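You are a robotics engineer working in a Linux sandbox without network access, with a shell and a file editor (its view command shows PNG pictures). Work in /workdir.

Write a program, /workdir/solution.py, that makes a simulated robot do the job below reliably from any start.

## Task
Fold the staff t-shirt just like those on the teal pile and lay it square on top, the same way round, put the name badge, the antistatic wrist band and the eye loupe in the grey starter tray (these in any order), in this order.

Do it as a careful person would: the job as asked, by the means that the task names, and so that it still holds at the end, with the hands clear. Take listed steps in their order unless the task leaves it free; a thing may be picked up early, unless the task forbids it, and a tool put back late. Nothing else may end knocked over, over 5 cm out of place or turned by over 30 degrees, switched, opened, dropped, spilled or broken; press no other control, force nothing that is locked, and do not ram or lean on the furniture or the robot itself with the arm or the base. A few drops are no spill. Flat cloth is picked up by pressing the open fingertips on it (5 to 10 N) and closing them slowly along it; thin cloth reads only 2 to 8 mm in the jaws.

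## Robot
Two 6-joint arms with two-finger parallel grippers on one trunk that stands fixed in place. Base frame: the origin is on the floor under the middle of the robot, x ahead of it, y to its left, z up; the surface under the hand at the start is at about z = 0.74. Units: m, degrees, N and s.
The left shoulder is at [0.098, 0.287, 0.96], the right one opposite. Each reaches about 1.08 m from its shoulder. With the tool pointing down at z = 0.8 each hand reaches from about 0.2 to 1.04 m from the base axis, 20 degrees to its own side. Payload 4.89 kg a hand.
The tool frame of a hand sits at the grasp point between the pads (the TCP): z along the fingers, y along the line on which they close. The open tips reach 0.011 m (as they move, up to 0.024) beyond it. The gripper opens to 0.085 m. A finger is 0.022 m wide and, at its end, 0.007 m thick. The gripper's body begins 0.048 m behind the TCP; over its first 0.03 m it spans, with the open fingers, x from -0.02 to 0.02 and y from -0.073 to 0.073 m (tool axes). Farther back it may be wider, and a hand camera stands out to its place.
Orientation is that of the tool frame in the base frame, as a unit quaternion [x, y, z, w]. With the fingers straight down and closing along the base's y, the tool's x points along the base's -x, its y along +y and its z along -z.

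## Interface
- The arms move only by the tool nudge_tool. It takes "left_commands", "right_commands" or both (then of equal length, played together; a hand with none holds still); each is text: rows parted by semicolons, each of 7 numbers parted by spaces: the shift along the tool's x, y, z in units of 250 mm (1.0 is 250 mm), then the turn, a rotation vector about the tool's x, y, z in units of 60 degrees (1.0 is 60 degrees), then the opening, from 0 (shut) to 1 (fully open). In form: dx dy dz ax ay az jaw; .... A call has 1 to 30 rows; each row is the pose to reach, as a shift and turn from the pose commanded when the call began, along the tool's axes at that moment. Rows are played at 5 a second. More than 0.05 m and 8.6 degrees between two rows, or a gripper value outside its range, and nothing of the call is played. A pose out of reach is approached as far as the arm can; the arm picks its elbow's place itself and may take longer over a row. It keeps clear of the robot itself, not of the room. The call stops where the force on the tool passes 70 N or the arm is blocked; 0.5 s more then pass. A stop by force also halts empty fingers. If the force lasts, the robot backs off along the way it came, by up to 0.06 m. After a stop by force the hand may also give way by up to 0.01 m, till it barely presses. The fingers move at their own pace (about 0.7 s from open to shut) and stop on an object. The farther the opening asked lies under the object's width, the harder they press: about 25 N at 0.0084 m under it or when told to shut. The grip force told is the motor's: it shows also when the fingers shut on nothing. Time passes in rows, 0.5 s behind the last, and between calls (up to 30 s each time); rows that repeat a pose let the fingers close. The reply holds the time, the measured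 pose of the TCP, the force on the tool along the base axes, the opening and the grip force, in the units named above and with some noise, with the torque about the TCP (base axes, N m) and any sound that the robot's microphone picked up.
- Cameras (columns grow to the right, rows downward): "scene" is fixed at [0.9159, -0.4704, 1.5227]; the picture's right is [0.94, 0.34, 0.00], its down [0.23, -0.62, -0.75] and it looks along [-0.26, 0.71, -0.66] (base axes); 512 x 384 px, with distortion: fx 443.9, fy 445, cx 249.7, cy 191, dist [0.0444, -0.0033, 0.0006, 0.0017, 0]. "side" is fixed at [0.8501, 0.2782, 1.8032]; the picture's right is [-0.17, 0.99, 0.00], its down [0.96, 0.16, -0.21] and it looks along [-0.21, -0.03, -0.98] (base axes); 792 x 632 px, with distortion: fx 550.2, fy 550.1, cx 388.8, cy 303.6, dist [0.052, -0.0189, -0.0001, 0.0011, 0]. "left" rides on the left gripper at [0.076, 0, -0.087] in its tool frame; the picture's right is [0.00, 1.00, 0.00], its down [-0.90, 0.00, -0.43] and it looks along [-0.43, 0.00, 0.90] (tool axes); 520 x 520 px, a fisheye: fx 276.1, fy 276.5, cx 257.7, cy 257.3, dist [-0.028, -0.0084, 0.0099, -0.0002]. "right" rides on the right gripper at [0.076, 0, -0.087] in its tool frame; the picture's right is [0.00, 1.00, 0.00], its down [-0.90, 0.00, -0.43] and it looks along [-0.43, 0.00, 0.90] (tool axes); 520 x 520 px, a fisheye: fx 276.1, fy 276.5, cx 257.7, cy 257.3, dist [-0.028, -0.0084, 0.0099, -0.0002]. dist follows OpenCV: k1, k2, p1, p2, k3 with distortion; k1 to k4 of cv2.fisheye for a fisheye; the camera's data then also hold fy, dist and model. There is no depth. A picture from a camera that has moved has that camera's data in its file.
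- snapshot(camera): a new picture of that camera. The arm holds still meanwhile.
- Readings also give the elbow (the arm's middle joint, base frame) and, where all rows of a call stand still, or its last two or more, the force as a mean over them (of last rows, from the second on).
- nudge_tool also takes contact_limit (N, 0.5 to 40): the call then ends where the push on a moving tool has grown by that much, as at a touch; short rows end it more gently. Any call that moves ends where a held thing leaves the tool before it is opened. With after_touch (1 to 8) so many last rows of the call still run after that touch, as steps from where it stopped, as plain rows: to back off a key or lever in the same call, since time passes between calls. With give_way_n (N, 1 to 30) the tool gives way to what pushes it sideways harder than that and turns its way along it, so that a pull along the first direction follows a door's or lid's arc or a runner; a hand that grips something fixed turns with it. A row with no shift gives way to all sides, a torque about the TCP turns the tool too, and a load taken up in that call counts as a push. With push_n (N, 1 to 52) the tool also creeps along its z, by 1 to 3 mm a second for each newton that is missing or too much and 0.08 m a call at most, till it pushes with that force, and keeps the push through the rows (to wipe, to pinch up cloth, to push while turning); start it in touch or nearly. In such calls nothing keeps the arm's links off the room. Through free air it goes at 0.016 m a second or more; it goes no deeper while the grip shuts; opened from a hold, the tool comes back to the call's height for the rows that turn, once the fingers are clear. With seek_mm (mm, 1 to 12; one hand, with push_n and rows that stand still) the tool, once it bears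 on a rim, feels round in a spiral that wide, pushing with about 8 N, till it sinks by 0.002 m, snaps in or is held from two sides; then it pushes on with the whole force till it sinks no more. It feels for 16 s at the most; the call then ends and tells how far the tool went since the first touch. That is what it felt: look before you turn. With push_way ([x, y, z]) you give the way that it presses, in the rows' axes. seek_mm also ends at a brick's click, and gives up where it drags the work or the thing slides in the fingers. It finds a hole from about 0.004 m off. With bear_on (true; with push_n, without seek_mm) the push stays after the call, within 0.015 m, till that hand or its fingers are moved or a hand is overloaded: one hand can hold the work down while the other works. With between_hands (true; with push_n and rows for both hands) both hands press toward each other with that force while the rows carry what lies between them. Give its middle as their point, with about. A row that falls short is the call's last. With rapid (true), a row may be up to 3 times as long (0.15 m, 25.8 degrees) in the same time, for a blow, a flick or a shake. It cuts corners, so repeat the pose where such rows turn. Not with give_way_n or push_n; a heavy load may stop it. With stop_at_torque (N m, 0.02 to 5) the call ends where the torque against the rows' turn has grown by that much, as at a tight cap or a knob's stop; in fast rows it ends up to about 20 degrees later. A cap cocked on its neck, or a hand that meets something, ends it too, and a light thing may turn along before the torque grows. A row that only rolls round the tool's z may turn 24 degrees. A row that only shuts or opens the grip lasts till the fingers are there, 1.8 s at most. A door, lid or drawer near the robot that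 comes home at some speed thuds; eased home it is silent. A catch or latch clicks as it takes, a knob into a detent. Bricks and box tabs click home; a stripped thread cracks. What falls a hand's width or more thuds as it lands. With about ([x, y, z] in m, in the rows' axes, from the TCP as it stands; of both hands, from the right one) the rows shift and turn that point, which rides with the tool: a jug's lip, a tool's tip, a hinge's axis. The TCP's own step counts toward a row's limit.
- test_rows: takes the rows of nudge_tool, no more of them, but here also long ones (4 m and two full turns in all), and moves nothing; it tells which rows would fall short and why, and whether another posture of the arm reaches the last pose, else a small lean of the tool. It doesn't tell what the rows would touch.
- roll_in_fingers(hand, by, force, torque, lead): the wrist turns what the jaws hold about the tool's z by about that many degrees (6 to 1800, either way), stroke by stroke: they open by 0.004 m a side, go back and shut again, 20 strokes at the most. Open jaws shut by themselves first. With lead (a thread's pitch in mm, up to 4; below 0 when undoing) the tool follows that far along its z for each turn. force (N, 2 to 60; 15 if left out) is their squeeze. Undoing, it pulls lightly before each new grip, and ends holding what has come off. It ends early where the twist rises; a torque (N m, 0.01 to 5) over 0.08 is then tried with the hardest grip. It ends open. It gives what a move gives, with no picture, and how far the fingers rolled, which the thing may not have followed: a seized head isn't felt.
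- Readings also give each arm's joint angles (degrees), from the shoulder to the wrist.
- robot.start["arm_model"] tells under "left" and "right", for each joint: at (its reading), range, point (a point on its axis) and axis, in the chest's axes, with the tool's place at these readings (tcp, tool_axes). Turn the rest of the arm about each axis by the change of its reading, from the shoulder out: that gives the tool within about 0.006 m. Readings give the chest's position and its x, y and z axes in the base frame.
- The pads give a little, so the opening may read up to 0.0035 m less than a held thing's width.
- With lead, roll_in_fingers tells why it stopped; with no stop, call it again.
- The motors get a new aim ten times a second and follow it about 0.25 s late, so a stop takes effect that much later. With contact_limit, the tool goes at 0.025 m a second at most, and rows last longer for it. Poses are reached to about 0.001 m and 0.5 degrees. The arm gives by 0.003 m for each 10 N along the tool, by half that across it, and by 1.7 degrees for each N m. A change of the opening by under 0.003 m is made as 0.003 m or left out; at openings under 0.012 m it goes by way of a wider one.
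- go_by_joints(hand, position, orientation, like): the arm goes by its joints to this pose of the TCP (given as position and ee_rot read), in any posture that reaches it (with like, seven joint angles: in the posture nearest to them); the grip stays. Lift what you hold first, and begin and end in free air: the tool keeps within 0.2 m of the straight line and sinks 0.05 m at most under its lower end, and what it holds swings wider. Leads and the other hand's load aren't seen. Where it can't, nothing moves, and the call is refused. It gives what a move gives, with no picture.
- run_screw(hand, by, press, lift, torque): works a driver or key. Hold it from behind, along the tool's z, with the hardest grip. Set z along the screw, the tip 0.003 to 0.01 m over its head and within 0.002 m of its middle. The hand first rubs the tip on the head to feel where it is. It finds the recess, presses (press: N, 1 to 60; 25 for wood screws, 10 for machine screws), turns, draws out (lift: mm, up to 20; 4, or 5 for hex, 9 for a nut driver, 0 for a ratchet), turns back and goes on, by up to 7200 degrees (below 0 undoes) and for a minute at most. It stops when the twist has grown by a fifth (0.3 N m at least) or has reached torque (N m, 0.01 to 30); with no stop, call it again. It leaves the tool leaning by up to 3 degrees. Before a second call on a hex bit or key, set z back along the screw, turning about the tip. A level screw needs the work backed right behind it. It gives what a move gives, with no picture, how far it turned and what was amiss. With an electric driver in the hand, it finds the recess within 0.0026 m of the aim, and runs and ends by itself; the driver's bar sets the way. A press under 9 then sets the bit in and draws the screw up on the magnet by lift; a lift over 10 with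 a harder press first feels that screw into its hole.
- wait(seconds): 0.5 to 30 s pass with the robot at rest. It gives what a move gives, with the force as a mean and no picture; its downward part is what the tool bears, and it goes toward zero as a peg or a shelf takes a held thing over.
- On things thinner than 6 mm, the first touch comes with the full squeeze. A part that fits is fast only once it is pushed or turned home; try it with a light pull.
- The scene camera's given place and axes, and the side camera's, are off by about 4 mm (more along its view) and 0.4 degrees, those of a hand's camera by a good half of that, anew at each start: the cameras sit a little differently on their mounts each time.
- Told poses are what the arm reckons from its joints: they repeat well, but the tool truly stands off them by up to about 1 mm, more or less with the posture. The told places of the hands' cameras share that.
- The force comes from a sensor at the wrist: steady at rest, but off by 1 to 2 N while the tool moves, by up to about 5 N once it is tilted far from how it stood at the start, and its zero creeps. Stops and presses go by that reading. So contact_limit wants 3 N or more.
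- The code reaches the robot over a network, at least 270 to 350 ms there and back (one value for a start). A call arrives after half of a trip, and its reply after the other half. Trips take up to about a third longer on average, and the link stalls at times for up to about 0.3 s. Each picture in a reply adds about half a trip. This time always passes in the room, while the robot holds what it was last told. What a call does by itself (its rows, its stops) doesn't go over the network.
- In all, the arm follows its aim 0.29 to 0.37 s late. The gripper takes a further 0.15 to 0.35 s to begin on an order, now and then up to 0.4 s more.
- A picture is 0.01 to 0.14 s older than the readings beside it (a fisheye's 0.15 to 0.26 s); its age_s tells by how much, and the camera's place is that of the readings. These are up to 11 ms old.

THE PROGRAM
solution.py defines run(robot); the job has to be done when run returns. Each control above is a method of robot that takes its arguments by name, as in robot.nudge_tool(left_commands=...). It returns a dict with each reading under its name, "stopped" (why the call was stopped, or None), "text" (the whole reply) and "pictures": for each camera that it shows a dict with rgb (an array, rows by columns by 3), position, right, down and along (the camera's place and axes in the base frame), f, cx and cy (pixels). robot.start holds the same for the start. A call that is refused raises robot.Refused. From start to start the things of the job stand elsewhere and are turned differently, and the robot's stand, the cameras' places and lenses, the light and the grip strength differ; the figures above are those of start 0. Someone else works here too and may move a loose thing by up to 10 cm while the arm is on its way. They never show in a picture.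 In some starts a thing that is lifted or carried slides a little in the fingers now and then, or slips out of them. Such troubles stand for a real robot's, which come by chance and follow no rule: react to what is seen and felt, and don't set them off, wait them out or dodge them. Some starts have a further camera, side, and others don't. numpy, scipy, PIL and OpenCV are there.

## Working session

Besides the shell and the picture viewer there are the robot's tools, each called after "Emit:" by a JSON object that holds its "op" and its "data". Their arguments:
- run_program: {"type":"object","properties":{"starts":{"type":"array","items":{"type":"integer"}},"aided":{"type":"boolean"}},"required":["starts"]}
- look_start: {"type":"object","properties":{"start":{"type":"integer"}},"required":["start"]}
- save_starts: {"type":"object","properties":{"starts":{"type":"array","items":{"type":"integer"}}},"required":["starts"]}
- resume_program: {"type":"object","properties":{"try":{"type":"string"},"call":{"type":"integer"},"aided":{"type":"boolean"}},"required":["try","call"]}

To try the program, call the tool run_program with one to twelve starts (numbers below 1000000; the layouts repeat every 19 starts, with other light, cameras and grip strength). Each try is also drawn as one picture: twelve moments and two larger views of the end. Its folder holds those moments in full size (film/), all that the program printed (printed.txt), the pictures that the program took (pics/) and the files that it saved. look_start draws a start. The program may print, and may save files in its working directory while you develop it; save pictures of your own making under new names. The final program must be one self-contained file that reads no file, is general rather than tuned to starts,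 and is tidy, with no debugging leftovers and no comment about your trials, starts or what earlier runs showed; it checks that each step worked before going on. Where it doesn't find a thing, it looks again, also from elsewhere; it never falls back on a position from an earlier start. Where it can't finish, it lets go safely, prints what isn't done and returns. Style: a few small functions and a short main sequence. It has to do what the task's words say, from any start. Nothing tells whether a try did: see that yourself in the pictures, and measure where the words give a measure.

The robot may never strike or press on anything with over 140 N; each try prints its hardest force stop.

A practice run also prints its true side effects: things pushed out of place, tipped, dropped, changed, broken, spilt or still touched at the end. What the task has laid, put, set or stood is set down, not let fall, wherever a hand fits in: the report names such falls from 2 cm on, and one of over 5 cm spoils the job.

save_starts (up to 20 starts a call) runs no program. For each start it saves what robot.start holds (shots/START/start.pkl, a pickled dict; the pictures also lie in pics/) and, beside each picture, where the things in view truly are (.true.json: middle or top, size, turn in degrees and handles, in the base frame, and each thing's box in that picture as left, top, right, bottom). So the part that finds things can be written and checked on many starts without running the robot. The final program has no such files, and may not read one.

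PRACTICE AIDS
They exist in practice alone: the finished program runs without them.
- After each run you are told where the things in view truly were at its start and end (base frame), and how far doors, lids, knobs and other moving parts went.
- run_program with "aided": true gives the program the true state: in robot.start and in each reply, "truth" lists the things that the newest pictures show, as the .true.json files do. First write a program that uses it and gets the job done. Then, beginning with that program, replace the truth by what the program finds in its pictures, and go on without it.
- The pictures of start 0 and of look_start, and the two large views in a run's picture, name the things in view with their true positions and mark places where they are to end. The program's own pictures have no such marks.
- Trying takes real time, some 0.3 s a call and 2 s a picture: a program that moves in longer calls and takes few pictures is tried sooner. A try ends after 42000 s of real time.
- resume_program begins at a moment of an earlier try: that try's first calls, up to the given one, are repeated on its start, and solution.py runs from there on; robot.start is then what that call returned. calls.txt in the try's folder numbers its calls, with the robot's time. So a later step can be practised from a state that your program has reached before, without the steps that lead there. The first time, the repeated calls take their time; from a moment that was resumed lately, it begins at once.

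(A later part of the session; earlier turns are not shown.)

View /tmp/m.jpg

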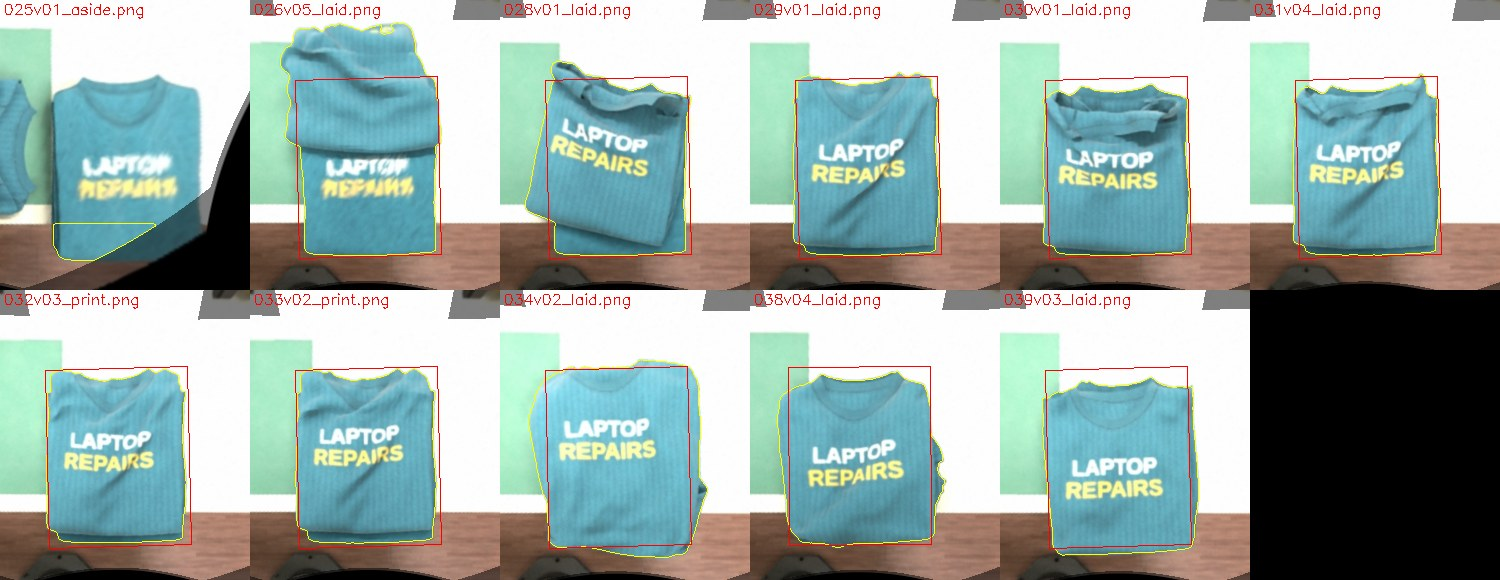

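```bash
cd /workdir; wc -l src/*.py; cat src/a_head.py src/dbg.py src/b_arm.py
```

```text
    45 src/a_head.py
   195 src/b_arm.py
   206 src/c_see.py
   403 src/d_shirt.py
    36 src/dbg.py
   151 src/e_things.py
    45 src/f_main.py
    83 src/x1.py
   174 src/x2.py
   193 src/x3.py
    11 src/x4.py
    11 src/x5.py
    23 src/x6.py
    32 src/x7.py
    15 src/x8.py
    15 src/x9.py
  1638 total
"""Fold the staff t-shirt onto its pile, then put the three small things in the starter tray."""
from functools import partial
from typing import NamedTuple

import cv2
import numpy as np
from scipy import ndimage, stats
from scipy.spatial.transform import Rotation, Slerp
import time, pickle  # DBG

TABLE = 0.74          # height of the bench top
CELL = 0.002          # pixel size of the top views
SIDE = {'left': 1, 'right': -1}
TIP = 0.024           # how far the shut fingertips reach beyond the TCP

# Half of the flat shirt's outline: (distance from its middle line, distance below the collar's tips).
NECK, COLLAR, SHOULDER = (0.077, 0.0), (0.090, 0.015), (0.207, 0.075)
CUFF_TOP, CUFF_LOW, ARMPIT, HEM = (0.357, 0.186), (0.281, 0.305), (0.235, 0.287), (0.235, 0.692)
SLEEVE = [COLLAR, SHOULDER, CUFF_TOP, CUFF_LOW, ARMPIT, (0.235, 0.35)]


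class Trouble(Exception):
    """A step did not have the result that it should have."""


def unit(v):
    return np.asarray(v, float) / (np.linalg.norm(v) + 1e-12)


def heading(v):
    return np.degrees(np.arctan2(v[1], v[0]))


def ray(degrees):
    return np.array([np.cos(np.radians(degrees)), np.sin(np.radians(degrees))])


def wrap(degrees, period=360):
    return (degrees + period / 2) % period - period / 2


def above(xy, height):
    return np.array([xy[0], xy[1], TABLE + height])


# DBG-BEGIN
QUIET = False
T0 = time.time()
COUNT = [0]
CALLS = [0]
def log(*a):
    if not QUIET:
        print(*[np.round(x, 3).tolist() if isinstance(x, (np.ndarray, float, np.floating)) else x for x in a], flush=True)
def note(*a):
    if not QUIET:
        open('trace.txt', 'a').write('# ' + ' '.join(str(np.round(np.asarray(x, float), 3).tolist() if isinstance(x, (np.ndarray, float, np.floating)) else x) for x in a) + '\n')
def trace(arms, options):
    s = arms.state
    line = '   t=%.1f/%.0f ' % (s['time_s'], time.time() - T0) + ' '.join('%s%s f%s w%.1f' % (h[0], np.round(s[h + '_position'], 3).tolist(), s[h + '_ft_force'], s[h + '_grip_width'] * 1000) for h in SIDE) + ' %s %s' % (options or '', (s['stopped'] or '')[:120])
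    for t in s.get('truth') or []:
        if 'neck' in t:
            line += '\n        own %s neck %s open %s top %s corners %s' % (t['own_corners'], t['neck'], t['lies_open'], t['top_z'], t['corners'])
    if not QUIET:
        open('trace.txt', 'a').write(line + '\n')
def show(tag, view, mask=None, lines=(), points=()):
    im = np.clip(view.rgb - 2, 0, 255).astype(np.uint8)[..., ::-1].copy()
    im[~view.seen] //= 2
    if mask is not None:
        im[mask & ~ndimage.binary_erosion(mask)] = (0, 255, 255)
    px = lambda xy: np.rint(np.moveaxis(view.index(xy), 0, -1)[..., ::-1]).astype(np.int32)
    for line in lines:
        cv2.polylines(im, [px(np.array(line))], False, (0, 0, 255), 1)
    for p in points:
        cv2.circle(im, tuple(int(v) for v in px(np.array(p[:2]))), 3, (255, 0, 255), -1)
    COUNT[0] += 1
    cv2.imwrite('v%02d_%s.png' % (COUNT[0], tag), im[::-1, ::-1])
OUTLINE = [(0, 0.02), NECK, COLLAR, SHOULDER, CUFF_TOP, CUFF_LOW, ARMPIT, HEM]
OUTLINE = OUTLINE + [(-u, v) for u, v in OUTLINE[::-1]]
# DBG-END


# ---------------------------------------------------------------- arms

def tool(yaw=0.0, tilt=0.0, toward=0.0):
    """Fingers down, turned by yaw (0: closing along y), then tipped by tilt toward a heading."""
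    axis = np.append(ray(toward - 90), 0)
    return Rotation.from_rotvec(axis * tilt, degrees=True) * Rotation.from_euler('z', yaw, degrees=True) \
        * Rotation.from_quat([0, 1, 0, 0])


def bearing(hand, p):
    return heading([p[0] - 0.06, p[1] - 0.42 * SIDE[hand]])


def wrist(p, rot):
    return p - rot.apply([0, 0, 0.242 + TIP])


def fits(hand, p, rot):
    """Whether the arm reaches this pose and keeps within the robot's own width on the wall's side."""
    root = np.array([0.06, 0.42 * SIDE[hand], 0.96])
    z, joint = rot.apply([0, 0, 1]), wrist(p, rot) - root
    swing = heading(joint) + SIDE[hand] * np.degrees(np.arcsin(min(1, 0.134 / np.hypot(*joint[:2]))))
    ahead, across = np.append(ray(swing), 0), np.append(ray(swing + 90), 0)
    link = unit(np.cross(z, across))
    out, up = (joint - 0.1 * link) @ ahead, (joint - 0.1 * link)[2]
    span = np.hypot(out, up)
    if not 0.2 < span < 0.802:
        return False
    elbow = 0.425 * np.cos(np.arctan2(up, out) + np.arccos((span ** 2 + 0.027) / (0.85 * span)))
    roll = np.degrees(np.arctan2(rot.apply([1, 0, 0]) @ np.cross(link, z), -rot.apply([1, 0, 0]) @ link))
    return abs(roll) < 165 and root[1] + max(out * ahead[1], elbow * ahead[1]) < 0.485


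def reaching(hand, p, yaw, wish=0, toward=None):
    """The tool orientation with this yaw, leaning (outward) as nearly as wished, in which the hand gets to p, if any."""
    toward = bearing(hand, p) if toward is None else toward
    tilts = sorted(range(-30, 91, 3), key=lambda tilt: abs(tilt - wish))
    rots = (tool(yaw, tilt, toward) for tilt in tilts)
    return next((rot for rot in rots if all(fits(hand, point, rot) for point in np.atleast_2d(p))), None)


def pinching(hand, p, closing, yaw_near, wrists):
    """The (yaw, orientation) that gets to p and closes most nearly along a heading, with level tips."""
    first = yaw_near + wrap(closing - 90 - yaw_near, 180)
    choices = [(abs(change) + 1.5 * abs(tilt) + abs(flip) / 6 + 35 * (tilt > 33), first + change + flip, tilt)
               for change in range(-90, 91, 10) for flip in (-180, 0, 180)
               for tilt in range(-60, 43, 3)]    # the camera is on top for a negative tilt
    for _, yaw, tilt in sorted(choices):
        rot = tool(yaw, tilt, yaw)
        if max(abs(yaw), abs(yaw - bearing(hand, p))) < 178 and fits(hand, p, rot) \
                and all(np.linalg.norm(wrist(p, rot) - other) > 0.21 for other in wrists):
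            return yaw, rot
    raise Trouble('the cloth is out of reach')


class Arms:
    """The robot's two hands, moved along straight legs; a hand's place is that of its shut fingertips."""

    def __init__(self, robot):
        self.robot, self.state = robot, robot.start
        self.jaw = {hand: min(1.0, self.width(hand) / 0.085) for hand in SIDE}
        self.jaw = {hand: 0.0 if self.state[hand + '_grasp_force'] > 3 else self.jaw[hand] for hand in SIDE}  # DBG
        self.yaw = {hand: 0.0 for hand in SIDE}

    def place(self, hand):
        return self.state[hand + '_position'] + self.rot(hand).apply([0, 0, TIP])

    def rot(self, hand):
        return Rotation.from_quat(self.state[hand + '_ee_rot'])

    def width(self, hand):
        return self.state[hand + '_grip_width']

    def picture(self, camera):
        return self.robot.snapshot(camera=camera)['pictures'][camera]

    def play(self, paths, **options):
        """Play lists of (position, orientation, opening), one per hand; returns why it stopped, if it did."""
        first = 0
        while first < len(next(iter(paths.values()))):
            commands = {}
            for hand, path in paths.items():
                back, tcp = self.rot(hand).inv(), self.state[hand + '_position']
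                rows = [[*back.apply(p - rot.apply([0, 0, TIP]) - tcp) / 0.25,
                         *(back * rot).as_rotvec(degrees=True) / 60, jaw] for p, rot, jaw in path[first:first + 30]]
                commands[hand + '_commands'] = '; '.join(' '.join('%.5f' % v for v in row) for row in rows)
                self.jaw[hand] = rows[-1][-1]
            try:
                self.state = self.robot.nudge_tool(**commands, **options)
            except self.robot.Refused as refusal:
                raise Trouble(refusal) from None
            trace(self, options)  # DBG
            stopped = self.state['stopped']
            if stopped and 'left the tool' in stopped and all(self.jaw[hand] == 1 for hand in paths):
                first += np.argmin([np.linalg.norm(p - self.place(hand)) for p, *_ in path[first:first + 30]])
            elif stopped:
                return stopped
            elif 'out of reach' in self.state['text']:
                log(self.state['text'].split('out of reach')[1][:130])  # DBG
                raise Trouble('an arm cannot follow its path')
            else:
                first += 30
        return None

    def go(self, *legs, **options):
        """Each leg gives per hand a dict of at, jaw, and rot or yaw, tilt and toward; and perhaps its step or rows."""
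        hands = [hand for hand in SIDE if any(hand in leg for leg in legs)]
        paths = {hand: [(self.place(hand), self.rot(hand), self.jaw[hand])] for hand in hands}
        for leg in legs:
            goals, rows = {}, leg.get('rows', 1)
            for hand in hands:
                aim, (p, rot, jaw) = leg.get(hand, {}), paths[hand][-1]
                self.yaw[hand] = aim.get('yaw', self.yaw[hand])
                at = np.array(aim.get('at', p), float)
                turned = aim.get('rot', rot)
                if 'at' in aim and 'rot' not in aim:
                    turned = reaching(hand, at, self.yaw[hand], aim.get('tilt', 0), aim.get('toward'))
                if turned is None:
                    raise Trouble(f'{at.round(2)} is out of reach for the {hand} hand')
                goals[hand] = at, turned, aim.get('jaw', jaw)
                rows = max(rows, np.linalg.norm(at - p) / leg.get('step', 0.044),
                           np.degrees((rot.inv() * turned).magnitude()) / 8)
            for hand, (at, turned, jaw) in goals.items():
                p, rot, _ = paths[hand][-1]
                between = Slerp([0, 1], Rotation.concatenate([rot, turned]))
                paths[hand] += [(p + (at - p) * t, between(t), jaw)
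                                for t in np.linspace(0, 1, int(np.ceil(rows)) + 1)[1:]]
        stopped = self.play({hand: path[1:] for hand, path in paths.items()}, **options)
        if stopped and 'contact_limit' not in options:
            raise Trouble(stopped)
        return stopped

    def press(self, shifts, opening):
        """Bear straight down on the cloth while the jaws close along it and each hand makes its level shift."""
        ways = [self.rot(hand).inv().apply([0, 0, -1]) for hand in shifts]
        if ways[0] @ ways[-1] < 0.97:
            for hand, shift in shifts.items():
                self.press({hand: shift}, opening)
            return
        shares = [0, *np.linspace(0, 1, 8 if np.any(list(shifts.values())) else 4), 1]
        self.play({hand: [(self.place(hand) + [*shift * share, 0], self.rot(hand), opening * (1 - share)) for share in shares]
                   for hand, shift in shifts.items()}, push_n=7, push_way=unit(sum(ways)).round(4).tolist())

    def pinch(self, opening=0.5, least=0.0015, follow=0.0, **spots):
        """Pinch up cloth; a spot is a place on its surface and a heading, into the cloth, along which to close.

        The hands follow that heading by a given way meanwhile, so that their inner fingers drag less.
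        """
        over, near, wrists = {}, {}, []
        for hand, (p, closing) in spots.items():
            yaw, rot = pinching(hand, p, closing, self.yaw[hand], wrists)
            wrists.append(wrist(p, rot))
            over[hand] = dict(at=p + [0, 0, 0.07], yaw=yaw, rot=rot, jaw=opening)
            near[hand] = dict(at=p + [0, 0, 0.002], rot=rot)
        self.go(over, {**near, 'step': 0.02})
        self.press({hand: follow * ray(closing) for hand, (_, closing) in spots.items()}, opening)
        log('pinch', *[round(self.width(hand) * 1000, 1) for hand in spots])  # DBG
        for hand, (p, closing) in spots.items():
            if self.width(hand) < least:
                deeper, wider = p + [*0.008 * ray(closing), 0.002], min(1, opening + 0.15)
                self.go({hand: dict(at=p + [0, 0, 0.01], rot=self.rot(hand), jaw=wider), 'rows': 3},
                        {hand: dict(at=deeper, rot=self.rot(hand)), 'rows': 2})
                self.press({hand: follow * ray(closing)}, wider)
                log('again', round(self.width(hand) * 1000, 1))  # DBG
        self.check(*spots)

    def holds(self, hand):
        return self.jaw[hand] == 0 and self.width(hand) > 0.0006

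    def check(self, *hands):
        for hand in hands:
            if not self.holds(hand):
                raise Trouble(f'the {hand} hand holds no cloth')

    def let_go(self, *hands, opening=0.4, comb=(0, 0)):
        """Open the jaws, stroke the pinched edge flat by a level shift if asked, and draw them up and back."""
        stroke, rise = {'step': 0.015}, {}
        for hand, shift in zip(hands, np.broadcast_to(comb, (len(hands), 2))):
            rot, end = self.rot(hand), self.place(hand) + [*shift, 0]
            for leg, at in (stroke, end), (rise, end + [0, 0, 0.02] - rot.apply([0, 0, 0.07])):
                leg[hand] = dict(at=at, rot=rot) if fits(hand, at, rot) else dict(at=at)
        self.go({**{hand: dict(jaw=opening) for hand in hands}, 'rows': 3}, stroke, rise)

    def feel(self, hand, xy):
        """The height of what stands at a place."""
        self.go({hand: dict(at=above(xy, 0.11), yaw=0, jaw=0), 'rows': 4})
        self.go({hand: dict(at=above(xy, 0.005)), 'step': 0.004}, contact_limit=4)
        return self.place(hand)[2] - TABLE

    def look(self, hand, xy, height, tilt=0):
        """Take a hand over a place, and a picture from there."""
        self.go({hand: dict(at=above(xy, height), yaw=0, tilt=tilt, jaw=1), 'rows': 3}, {'rows': 2})
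        return self.picture(hand)
```

```bash
cd /workdir; cat src/d_shirt.py src/f_main.py
```

```text
# ---------------------------------------------------------------- the shirt

STRIP = 0.665         # the shirt's length once its sides are folded in
INSET = 0.023         # how far inside its sides a folded shirt is pinched
PILE_PLAY = 0.018, 0.03       # how far the pile may stand off its goal, sideways and lengthways


class Bench:
    """The bench's front edge, the pile, and the free lane to the left of the pile in which the shirt is folded."""

    def __init__(self, arms):
        self.front = front_edge(View(arms.look('right', (0.55, -0.18), 0.5, 12), 0))
        self.near = max(self.front + 0.055, 0.38)
        tray, things = survey_things(arms, self.front)
        if not tray:
            raise Trouble('the tray is not to be seen')
        edges = [tray.world(np.multiply(TRAY.mark, (side, -1)) / 2)[1] for side in (-1, 1)]
        self.left = min(0.24, *edges, *[frame.origin[1] - 0.035 for frame in things.values() if frame]) - 0.015
        middle = search(arms, (self.front + 0.2, -0.18), middle_of_pile)
        height = arms.feel('right', middle)
        self.pile = Pile(arms.look('right', middle + [0.02, 0], 0.36), height)
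        lack = self.pile.home.origin[1] + self.pile.size[0] / 2 + 0.72 - self.left
        self.aside = self.pile.home.origin - [0, np.clip(lack, 0, 0.09)]
        note('bench', self.front, self.left, self.pile.home.origin, self.pile.size, self.pile.height, 'lack', lack)  # DBG

    def shirt_in(self, picture, height=0.004):
        """A view of the lane, the shirt's mask in it, and the mask of where the shirt could not be told."""
        view = View(picture, height)
        eye, xy = picture['position'], view.xy
        at_top = xy + (eye[:2] - xy) * self.pile.height / (eye[2] - TABLE)
        hidden = self.pile.covers(xy, 0.01) | self.pile.covers(at_top, 0.01) | (xy[..., 1] > self.left + 0.014)
        return view, view.cloth(hidden), hidden | ~view.seen


def survey(arms, xy, height=0.46):
    """A picture from the right hand, with the left one out of the way."""
    away = np.array([0.45, 0.3, 1.08])
    arms.go({'left': dict(at=(arms.place('left') + away) / 2)},
            {'left': dict(at=away, yaw=0), 'right': dict(at=above(xy, height), yaw=0, tilt=9, jaw=1)}, {'rows': 2})
    return arms.picture('right')


def search(arms, xy, finder):
    """What a finder makes of a picture from high over a place or, failing that, from beside it."""
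    for shift in (0, 0), (0.03, -0.25), (-0.06, 0.15):
        try:
            return finder(survey(arms, np.add(xy, shift), 0.52))
        except Trouble as trouble:
            missed = trouble
    raise missed


def slide_pile(arms, pile, goal):
    """Push the pile squarely by its lowest shirt, with the open fingers, until it is seen at the goal."""
    for _ in range(3):
        off = pile.home.local(goal) - pile.home.local(pile.frame.origin)
        axis = np.argmax(np.abs(off) / PILE_PLAY)
        if abs(off[axis]) < PILE_PLAY[axis]:
            return
        way = np.sign(off[axis]) * pile.home.axes[axis]
        start, end = (pile.frame.origin + way * (shift - pile.size[axis] / 2) for shift in (-0.04, abs(off[axis]) - 0.007))
        rot = reaching('right', [above(start, 0.14), above(start, 0)], wrap(heading(way) - 45, 180) + 45, 18, heading(way))
        arms.go({'right': dict(at=above(start, 0.14), rot=rot, jaw=1)},
                {'right': dict(at=above(start, -0.005), rot=rot), 'step': 0.025},
                {'right': dict(at=above(end, -0.005), rot=rot), 'step': 0.015})
        arms.go(*[{'right': dict(at=above(end - way * 0.025, height), rot=rot)} for height in (-0.002, 0.14)])
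        there = pile.frame.origin + way * abs(off[axis])
        pile.follow(arms.look('right', there + [0.02, 0], 0.36), there)
        log('slid', pile.frame.origin - goal, round(pile.frame.down, 1))  # DBG
    if np.linalg.norm(pile.frame.origin - goal) > 0.035:
        raise Trouble('the pile does not slide')


def move_pile(arms, pile, goal):
    """Slide the pile to a goal, making its way along the bench in line with its own place."""
    for y in pile.frame.origin[1], goal[1]:
        slide_pile(arms, pile, np.array([pile.home.origin[0], y]))
    slide_pile(arms, pile, goal)


def hang(arms, bench, hand, y):
    """Lift the shirt in one hand until it hangs clear of the bench; returns the x at which it hangs."""
    x = min(bench.front + 0.25, 0.74)
    rest = {'left': dict(at=[0.45, 0.3, 1.08]), 'right': dict(at=[0.5, -0.45, 1.08])}
    arms.go({**rest, hand: dict(at=[x - 0.02, arms.place(hand)[1] / 2 - 0.04, 1.1], yaw=-30 * SIDE[hand])},
            {hand: dict(at=[x, y, 1.53], tilt=72)}, {'rows': 3})
    arms.check(hand)
    return x


def trail(arms, bench):
    """Hang the shirt from the right hand and draw it out over the bench; returns the spot that hung lowest."""
    x = hang(arms, bench, 'right', 0.03)
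    arms.go({'right': dict(at=[x, -0.42, 1.12], yaw=10, tilt=21), 'left': dict(at=[x - 0.02, 0.08, 1.02], yaw=0, jaw=1)})
    arms.check('right')
    view, cloth, _ = bench.shirt_in(arms.picture('left'))
    spot = tip_of(view, cloth, (x, 9))
    show('trail', view, cloth, points=[spot[0]])  # DBG
    if spot[0][1] > -0.16:
        return spot
    arms.go({'right': dict(at=[x, -0.44, 0.8])})
    arms.let_go('right')
    return tip_of(*bench.shirt_in(survey(arms, (x, -0.2)))[:2], (x, 9))


def stretch(arms, most):
    """Move the right hand away from the left until the cloth between them is taut; returns their distance."""
    left = arms.place('left')
    arms.go({'right': dict(at=left + most * unit(arms.place('right') - left), rot=arms.rot('right'))}, contact_limit=3.5)
    arms.check('left', 'right')
    return np.linalg.norm(arms.place('right') - left)


def lay_diagonal(arms, bench):
    """Spread the shirt between the hands and lay it down, the left hand holding on; returns its Frame if face up."""
    x, y = np.clip(bench.front + 0.48, 0.77, 0.99), min(0.2, bench.left + 0.02)
    span = min(0.67, np.linalg.norm(arms.place('left') - arms.place('right')) + 0.06)
    arms.go({'left': dict(at=arms.place('left') + [0, 0, 0.25])},
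            {'left': dict(at=[x, y, 1.23], yaw=-70, tilt=45), 'right': dict(at=[x, y - span, 1.23], yaw=40, tilt=45)})
    span = stretch(arms, 0.74)
    arms.go({'left': dict(at=[x, y, 1.14], tilt=45), 'right': dict(at=[x, y - span, 1.14], tilt=45)},
            {'left': dict(at=[x - 0.39, y, 0.79]), 'right': dict(at=[x - 0.39, y - span + 0.01, 0.81])})
    arms.let_go('right')
    view, cloth, blind = bench.shirt_in(arms.look('right', (x - 0.17, y - 0.45), 0.42, 6))
    top = [*mirrored([NECK, COLLAR, SHOULDER]), (0, 0.02), NECK, *SLEEVE]
    shirt, miss = match_outline(view, cloth, blind, top, Frame((x - 0.09, y - 0.61), 136), 0.12, 24)
    if cloth.sum() * view.cell ** 2 < 0.05:
        raise Trouble('the shirt has slid off the bench')
    log('diagonal', miss, len(view.lettering(cloth)[0]))  # DBG
    show('diagonal', view, cloth, [shirt.world(top)], [shirt.world((0.14, 0.058))])  # DBG
    return shirt if miss < 0.008 and len(view.lettering(cloth)[0]) > 60 else None


def first_hold(bench, picture):
    """Where to pick the shirt up: by a cuff if a sleeve lies open, else by what sticks out most."""
    view, cloth, blind = bench.shirt_in(picture, 0.01)
    x, y = np.moveaxis(view.xy, -1, 0)
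    spot = cuff_of(view, cloth, blind) or lobe(view, cloth, (x > bench.front + 0.02) & (y < bench.left))
    show('heap', view, cloth, points=[spot[0]])  # DBG
    return spot


def take_by_side(arms, bench):
    """From any heap, end with the left hand on a corner of the hem and the right on the shoulder above it.

    A shirt held by a cuff hangs lowest by the opposite corner of the hem.
    """
    spot = None
    for _ in range(8):
        place, across = spot or search(arms, (bench.near + 0.15, -0.15), partial(first_hold, bench))
        arms.pinch(right=(above(place, 0.008), across))
        place, across = spot = trail(arms, bench)
        if not arms.holds('right'):
            continue
        arms.yaw['left'] = -60
        arms.pinch(left=(above(place, 0.004), across))
        shirt = lay_diagonal(arms, bench)
        if shirt:
            arms.yaw['right'] = 90
            arms.pinch(right=(above(shirt.world((0.14, 0.058)), 0.004), shirt.down + 90))
            return
        arms.go({'left': dict(at=above(arms.place('left'), 0.015))})
        arms.let_go('left')
        spot = None
    raise Trouble('the shirt does not open out')


def lay_flat(arms, bench):
    """Lay the shirt on its face along the lane, with the held side and its sleeve folded onto the back."""
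    near, hem, x = bench.near, bench.left - 0.005, min(bench.near + 0.5, 1.03)
    arms.go({'left': dict(at=[x - 0.3, hem, 1.1], yaw=-90), 'right': dict(at=[x - 0.15, hem - 0.55, 1.05], yaw=90)},
            {'left': dict(at=[x - 0.1, hem, 1.33], tilt=60), 'right': dict(at=[x - 0.1, hem - 0.58, 1.26], tilt=60)})
    y = hem - np.sqrt((stretch(arms, 0.66) - 0.025) ** 2 - 0.07 ** 2)

    def both(x, z, tilt, step=0.044):
        return {'left': dict(at=[x, hem, z + 0.07], tilt=tilt), 'right': dict(at=[x, y, z], tilt=tilt), 'step': step}
    arms.go(both(x, 1.25, 75), {'rows': 3}, both(x - 0.02, 1.2, 75), both(near + 0.22, 0.98, 45, 0.035),
            both(near, 0.755, 30, 0.03), {'left': dict(at=[near + 0.088, hem - 0.008, 0.755]), 'step': 0.02})
    arms.check('left', 'right')
    arms.let_go('left', comb=(0.035, 0))
    view, cloth, _ = bench.shirt_in(arms.picture('left'))
    spot, _ = tip_of(view, cloth, (near - 0.08, hem + 0.08))
    show('corner', view, cloth, points=[spot])  # DBG
    arms.pinch(left=(above(spot, 0.008), 0))
    ends = {'left': spot[1] + 0.004, 'right': y - 0.004}
    arms.go(*[{hand: dict(at=[near + ahead, ends[hand], z], tilt=21) for hand in SIDE} | {'step': 0.03}
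              for ahead, z in ((0.12, 0.91), (0.12, 0.91), (0.07, 0.81), (0, 0.755))])
    arms.check('left', 'right')
    arms.let_go('left', 'right')


def fold_over(arms, goals, height, comb, lean=0):
    """Carry pinched cloth up over its crease and down to the goals, the left hand leaning as asked; leave it there."""
    up, down = {'step': 0.033}, {'step': 0.03}
    for hand, goal in goals.items():
        start, tilt = arms.place(hand)[:2], lean * (hand == 'left')
        up[hand] = dict(at=above((start + goal) / 2, 0.44 * np.linalg.norm(goal - start)), tilt=tilt)
        down[hand] = dict(at=above(goal, height), tilt=tilt)
    arms.go(up, down)
    arms.check(*goals)
    arms.let_go(*goals, opening=0.5, comb=comb)


def fold_side(arms, bench):
    """Fold the flat shirt's far side and sleeve onto its back; returns a Frame at the middle of the strip."""
    view, cloth, blind = bench.shirt_in(survey(arms, (bench.near + 0.19, bench.left - 0.42)))
    side = [*SLEEVE, HEM, (-0.05, HEM[1])]
    shirt, miss = match_outline(view, cloth, blind, side, Frame((bench.near + 0.14, bench.left - 0.69), 90), 0.07, 12)
    show('flat', view, cloth, [shirt.world(side)])  # DBG
    width, span = bench.pile.size[0] - 0.01, (0.08, 0.62)
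    crease = edge(shirt, view.xy[cloth], 0, -1, span)
    log('flat', miss, round(shirt.down), 'crease', crease)  # DBG
    if miss > 0.009 or len(view.lettering(cloth)[0]) > 60 or np.abs(crease + width / 2).max() > 0.05:
        raise Trouble('the shirt does not lie flat on its face')
    ends = shirt.world(np.transpose([crease + width / 2, span]))
    strip = Frame(ends.mean(0), heading(ends[1] - ends[0]))
    cuff, across = tip_of(view, cloth, shirt.world(np.add(CUFF_TOP, (0.08, -0.015))))
    corner, _ = tip_of(view, cloth, shirt.world(np.add(HEM, 0.06)))
    arms.yaw.update(left=-90, right=0)
    arms.pinch(left=(above(corner, 0.004), strip.down + 90), right=(above(cuff, 0.004), across))
    goals = {hand: strip.world(strip.local(spot) * (-1, 1) + (width + slack, 0))
             for hand, spot, slack in (('left', corner, -0.025), ('right', cuff, 0.055))}
    fold_over(arms, goals, 0.018, -0.04 * strip.axes[0])
    return strip


class Folded:
    """A folded shirt as it is seen: a Frame at its middle, its widths at both ends, its length and its flaws."""

    def __init__(self, view, cloth, guess):
        self.points, self.frame = view.xy[cloth], guess
        for _ in range(3):
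            top, bottom = np.percentile(self.frame.local(self.points)[:, 1], (0.15, 99))
            span = top + 0.07, bottom - 0.03
            low, high = (edge(self.frame, self.points, 0, sign, span) for sign in (-1, 1))
            end = edge(self.frame, self.points, 1, 1, (low[1] + 0.03, high[1] - 0.03))
            slant = np.degrees(np.diff(low + high)[0] / np.diff(span)[0] / 2)
            self.frame = Frame(self.frame.world((np.mean([low, high]), (top + end.mean()) / 2)), self.frame.down - slant)
        self.widths, self.length, self.skew = high - low, end.mean() - top, end[1] - end[0]
        self.sticking = (np.abs(self.frame.local(self.points)) - (self.widths.mean() / 2, self.length / 2)).max()
        self.letters = np.vstack(view.lettering(cloth))

    def sides(self, v):
        """Where the left hand and the right pinch it at this level."""
        return np.array([edge(self.frame, self.points, 0, sign, (v - 0.02, v + 0.02)).mean() - sign * INSET
                         for sign in (-1, 1)])

    def corners(self, inside):
        """The spots for both hands, this far inside the end that is away from the collar."""
        us = self.sides(self.length / 2 - 0.04)
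        return dict(zip(SIDE, np.transpose([us, edge(self.frame, self.points, 1, 1, us) - inside])))


def measure(arms, bench, guess, length):
    """Look at the folded shirt, and make sure that it is square, about as wide as the pile and about this long."""
    view, cloth, _ = bench.shirt_in(survey(arms, guess.origin + [0.03, 0], 0.42), 0.01)
    tag = 'strip' if length > 0.5 else 'aside' if guess.down == 90 else 'double'; show(tag, view, cloth)  # DBG
    if cloth.sum() * view.cell ** 2 < 0.06:
        raise Trouble('the folded shirt is not to be seen')
    folded = Folded(view, cloth, guess)
    log(tag, round(folded.frame.down), 'w', folded.widths, 'l', folded.length, 'skew', folded.skew, 'out', folded.sticking)  # DBG
    flaws = [*(folded.widths + 0.008 - bench.pile.size[0]), folded.length - length, folded.skew, folded.sticking]
    if np.abs(flaws).max() > 0.04:
        raise Trouble('the shirt is not folded square')
    return folded


def take_across(arms, frame, spots, height, opening, follow=0.0):
    """Pinch a folded shirt at two spots, closing along its length."""
    arms.pinch(opening, 0.003, follow, **{hand: (above(frame.world(spot), height), frame.down + 180 * (spot[1] > 0))
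                                          for hand, spot in spots.items()})


def fold_hem(arms, strip):
    """Fold the strip's hem up to its shoulders; returns a Frame at about the middle of what that makes.

    Lifting the hem first draws the shoulders a hand's width nearer, into the left hand's reach.
    """
    spots, top = strip.corners(0.014), -strip.length / 2
    take_across(arms, strip.frame, spots, 0.007, 0.5)
    arms.go({hand: dict(at=arms.place(hand) + [0, 0, 0.215], tilt=21 * (hand == 'left')) for hand in SIDE} | {'step': 0.03})
    shift = strip.sides(top + 0.1).mean() - np.mean([u for u, _ in spots.values()])
    goals = {hand: strip.frame.world((u + shift + 0.004 * SIDE[hand], top + V['goal'])) for hand, (u, _) in spots.items()}
    fold_over(arms, goals, 0.025, -0.06 * strip.frame.axes[1], 21)
    return Frame(strip.frame.world((0, top + 0.26)), strip.frame.down)


def draw_aside(arms, bench, folded):
    """Draw the folded shirt by its fold to the lane's left end, to make room for the pile; returns its new Frame."""
    spots = folded.corners(0.018)
    take_across(arms, folded.frame, spots, 0.012, 0.5)
    goal = Frame((folded.frame.origin[0], bench.left - 0.01 - folded.length / 2), 90)
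    arms.go(*[{hand: dict(at=above(frame.world(spots[hand] + (0, shift)), height), tilt=12 * (hand == 'left')) for hand in SIDE} | {'step': 0.03}
              for frame, shift, height in ((folded.frame, 0.02, 0.04), (goal, -0.045, 0.035), (goal, -0.02, 0.02))])
    arms.check('left', 'right')
    arms.let_go('left', 'right', opening=0.5, comb=(0, 0.025))
    return goal


def pile_place(bench, folded):
    """Where the pile is beside the folded shirt, with its far corners in the left hand's reach."""
    y = folded.frame.origin[1] - (folded.length + bench.pile.size[0]) / 2 - 0.035
    x, home = np.sqrt(0.95 ** 2 - (0.3 - y) ** 2) - 0.06, bench.pile.home.origin[0]
    return np.array([np.clip(x, home - 0.11, home), y])


def abreast(middle, across, span, height, step=0.03, tilt=15, toward=None):
    """A leg that takes both hands to the ends of a level bar, which points from the left hand to the right."""
    half = span / 2 * ray(across)
    return {'left': dict(at=above(middle - half, height), yaw=across, tilt=tilt, toward=toward),
            'right': dict(at=above(middle + half, height), yaw=across), 'step': step}


def lay_on_pile(arms, pile, folded):
    """Hang the folded shirt by its shoulders and the hem on them, and lay it face up with its collar past the pile's end.

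    Returns how far along the pile its fold then lies.
    """
    depth, gap = max(2 * folded.length - STRIP + V['bite'], 0.08), V['gap']      # from the collar to just past the hem
    v, drop = depth - gap / 2 - folded.length / 2, folded.length - depth + 0.012
    us = folded.sides(v + 0.02)
    take_across(arms, folded.frame, {hand: (u, v) for hand, u in zip(SIDE, us)}, 0.014, gap / 0.085, V['follow'])
    span, first, last = np.ptp(us), folded.frame.down - 90, wrap(pile.frame.down + 90)
    end, high = -V['past'] - pile.size[1] / 2, pile.height + drop + 0.06
    lifted, start = folded.frame.world((0, v + 0.17)), pile.frame.world((0, end + drop + 0.02))
    arms.go(abreast(folded.frame.world((us.mean(), v + 0.09)), first, span, 0.17), abreast(lifted, first, span, high), {'rows': 3})
    arms.check('left', 'right')
    arms.go(*[abreast(lifted + (start - lifted) * t, first + (last - first) * t, span, high) for t in np.linspace(0, 1, 4)], {'rows': 5})
    arms.check('left', 'right')
    arms.go(*[abreast(pile.frame.world((0, end + short)), last, span, pile.height + height, 0.022)
              for short, height in ((drop + 0.02, drop + 0.01), (drop - 0.06, drop - 0.05), (0.25 * drop, 0.25 * drop + 0.035), (0, V['low']))])
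    arms.check('left', 'right')
    arms.let_go('left', 'right', opening=V['opening'], comb=-V['comb'] * pile.frame.axes[1])
    return end + drop - 0.01


def draw_back(arms, pile, folded, level):
    """Draw the shirt on the pile back by its fold, which pulls its shoulders out flat, until it lies square."""
    span, across = folded.widths[1] - 2 * INSET, wrap(pile.frame.down + 90)
    arms.yaw.update(left=across, right=across)
    arms.pinch(0.6, 0.003, **{hand: (above(pile.frame.world((SIDE[hand] * span / 2, level - 0.018)), pile.height + 0.018),
                                     pile.frame.down - 180) for hand in SIDE})
    goal = pile.size[1] / 2 - 0.024
    arms.go(*[abreast(pile.frame.world((0, v)), across, span, pile.height + height, 0.02, 36, across - 55)
              for v, height in ((level, 0.035), (goal - 0.02, 0.032), (goal, 0.02))])
    arms.check('left', 'right')
    arms.let_go('left', 'right', opening=0.5, comb=0.02 * pile.frame.axes[1])


def report(arms, pile, tag):  # DBG
    view = View(survey(arms, pile.frame.origin + [0.02, 0], 0.38), pile.height + 0.015)  # DBG
    box, cloth = np.array([[1, 1], [1, -1], [-1, -1], [-1, 1], [1, 1]]) / 2, view.cloth()  # DBG
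    show(tag, view, cloth, [pile.frame.world(box * pile.size)])  # DBG
    note('PILE', tag, pile.frame.origin, pile.frame.down, pile.size, pile.height)  # DBG
    local, white = pile.frame.local(view.xy[cloth]), pile.frame.local(view.lettering(cloth)[0])  # DBG
    log(tag, 'over', -local.min(0) - pile.size / 2, local.max(0) - pile.size / 2, 'print', *([white.mean(0)] if len(white) > 50 else []))  # DBG


def put_down(arms, bench):
    """Free the hands; if one still holds the shirt, it lowers it onto the lane's left end first."""
    holder = next((hand for hand in ('right', 'left') if arms.holds(hand)), None)
    arms.let_go(*[hand for hand in SIDE if hand != holder])
    if holder:
        y = bench.left - 0.15
        x = hang(arms, bench, holder, y)
        arms.go({holder: dict(at=[x, y - 0.07, TABLE + 0.08])})
        arms.let_go(holder)


def clear_pile(arms, bench):
    """Take the shirt away from the pile if it lies on it or close by."""
    pile = bench.pile
    view, cloth, _ = bench.shirt_in(survey(arms, pile.frame.origin + [0.02, 0.15]), 0.01)
    depth = depth_inside(view, cloth) * (view.xy[..., 0] > bench.front + 0.02)
    show('clear', view, cloth)  # DBG
    if depth.max() < 0.03:
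        spot = above(pile.frame.origin, pile.height + 0.015)
    elif pile.covers(view.xy[cloth], 0.06).any():
        spot = above(view.xy.reshape(-1, 2)[depth.argmax()], 0.02)
    else:
        return
    arms.pinch(0.7, right=(spot, 90))
    put_down(arms, bench)


def fold_onto_pile(arms, bench):
    """Fold the shirt face down in the lane, slide the pile up to it, and turn it over onto the pile."""
    pile, length = bench.pile, bench.pile.size[1] + 0.012
    if pile.frame.origin[1] > pile.home.origin[1] + 0.05:
        clear_pile(arms, bench)
    move_pile(arms, pile, bench.aside)
    take_by_side(arms, bench)
    lay_flat(arms, bench)
    strip = measure(arms, bench, fold_side(arms, bench), STRIP)
    folded = measure(arms, bench, fold_hem(arms, strip), length)
    folded = measure(arms, bench, draw_aside(arms, bench, folded), length)
    move_pile(arms, pile, pile_place(bench, folded))
    level = lay_on_pile(arms, pile, folded)
    report(arms, pile, 'past')  # DBG
    draw_back(arms, pile, folded, level)
    report(arms, pile, 'laid')  # DBG




# ---------------------------------------------------------------- the job

import os  # DBG
START = int(os.getcwd().split('start')[-1]) if 'start' in os.getcwd() else 0  # DBG
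V = dict(goal=(0.165, 0.177)[START // 19 % 2], gap=0.08, bite=0.035, follow=0.036)  # DBG
V.update((dict(past=0.025, low=0, opening=0.6, comb=0.035), dict(past=0.04, low=0, opening=0.45, comb=0.015))[START // 38 % 2])  # DBG


def tried(step, *arguments):
    """Run a step; returns whether it worked, and tells why if it did not."""
    try:
        step(*arguments)
        return True
    except Trouble as trouble:
        print(f'{step.__name__}: {trouble}')
        return False


def fold_shirt(arms, bench):
    """Fold the shirt onto the pile, starting afresh after a mishap; returns whether that worked."""
    for _ in range(4):
        if tried(fold_onto_pile, arms, bench):
            return True
        any(tried(put_down, arms, bench) for _ in range(2))
        if arms.state['time_s'] > 130: break  # DBG
    return False


def run(robot):
    arms, undone = Arms(robot), ['t-shirt', 'pile', *THINGS]
    try:
        bench = Bench(arms)
        if fold_shirt(arms, bench):
            undone.remove('t-shirt')
        if any(tried(move_pile, arms, bench.pile, bench.pile.home.origin) for _ in range(2)):
            undone.remove('pile')
        report(arms, bench.pile, 'home')  # DBG
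        outside = fill_tray(arms, bench.front)
        undone = [name for name in undone if name in outside or name not in THINGS]
    except Trouble as trouble:
        print(trouble)
        tried(arms.let_go, *SIDE)
    print(f'Not in place: {", ".join(undone)}.' if undone else 'The job is done.')
```

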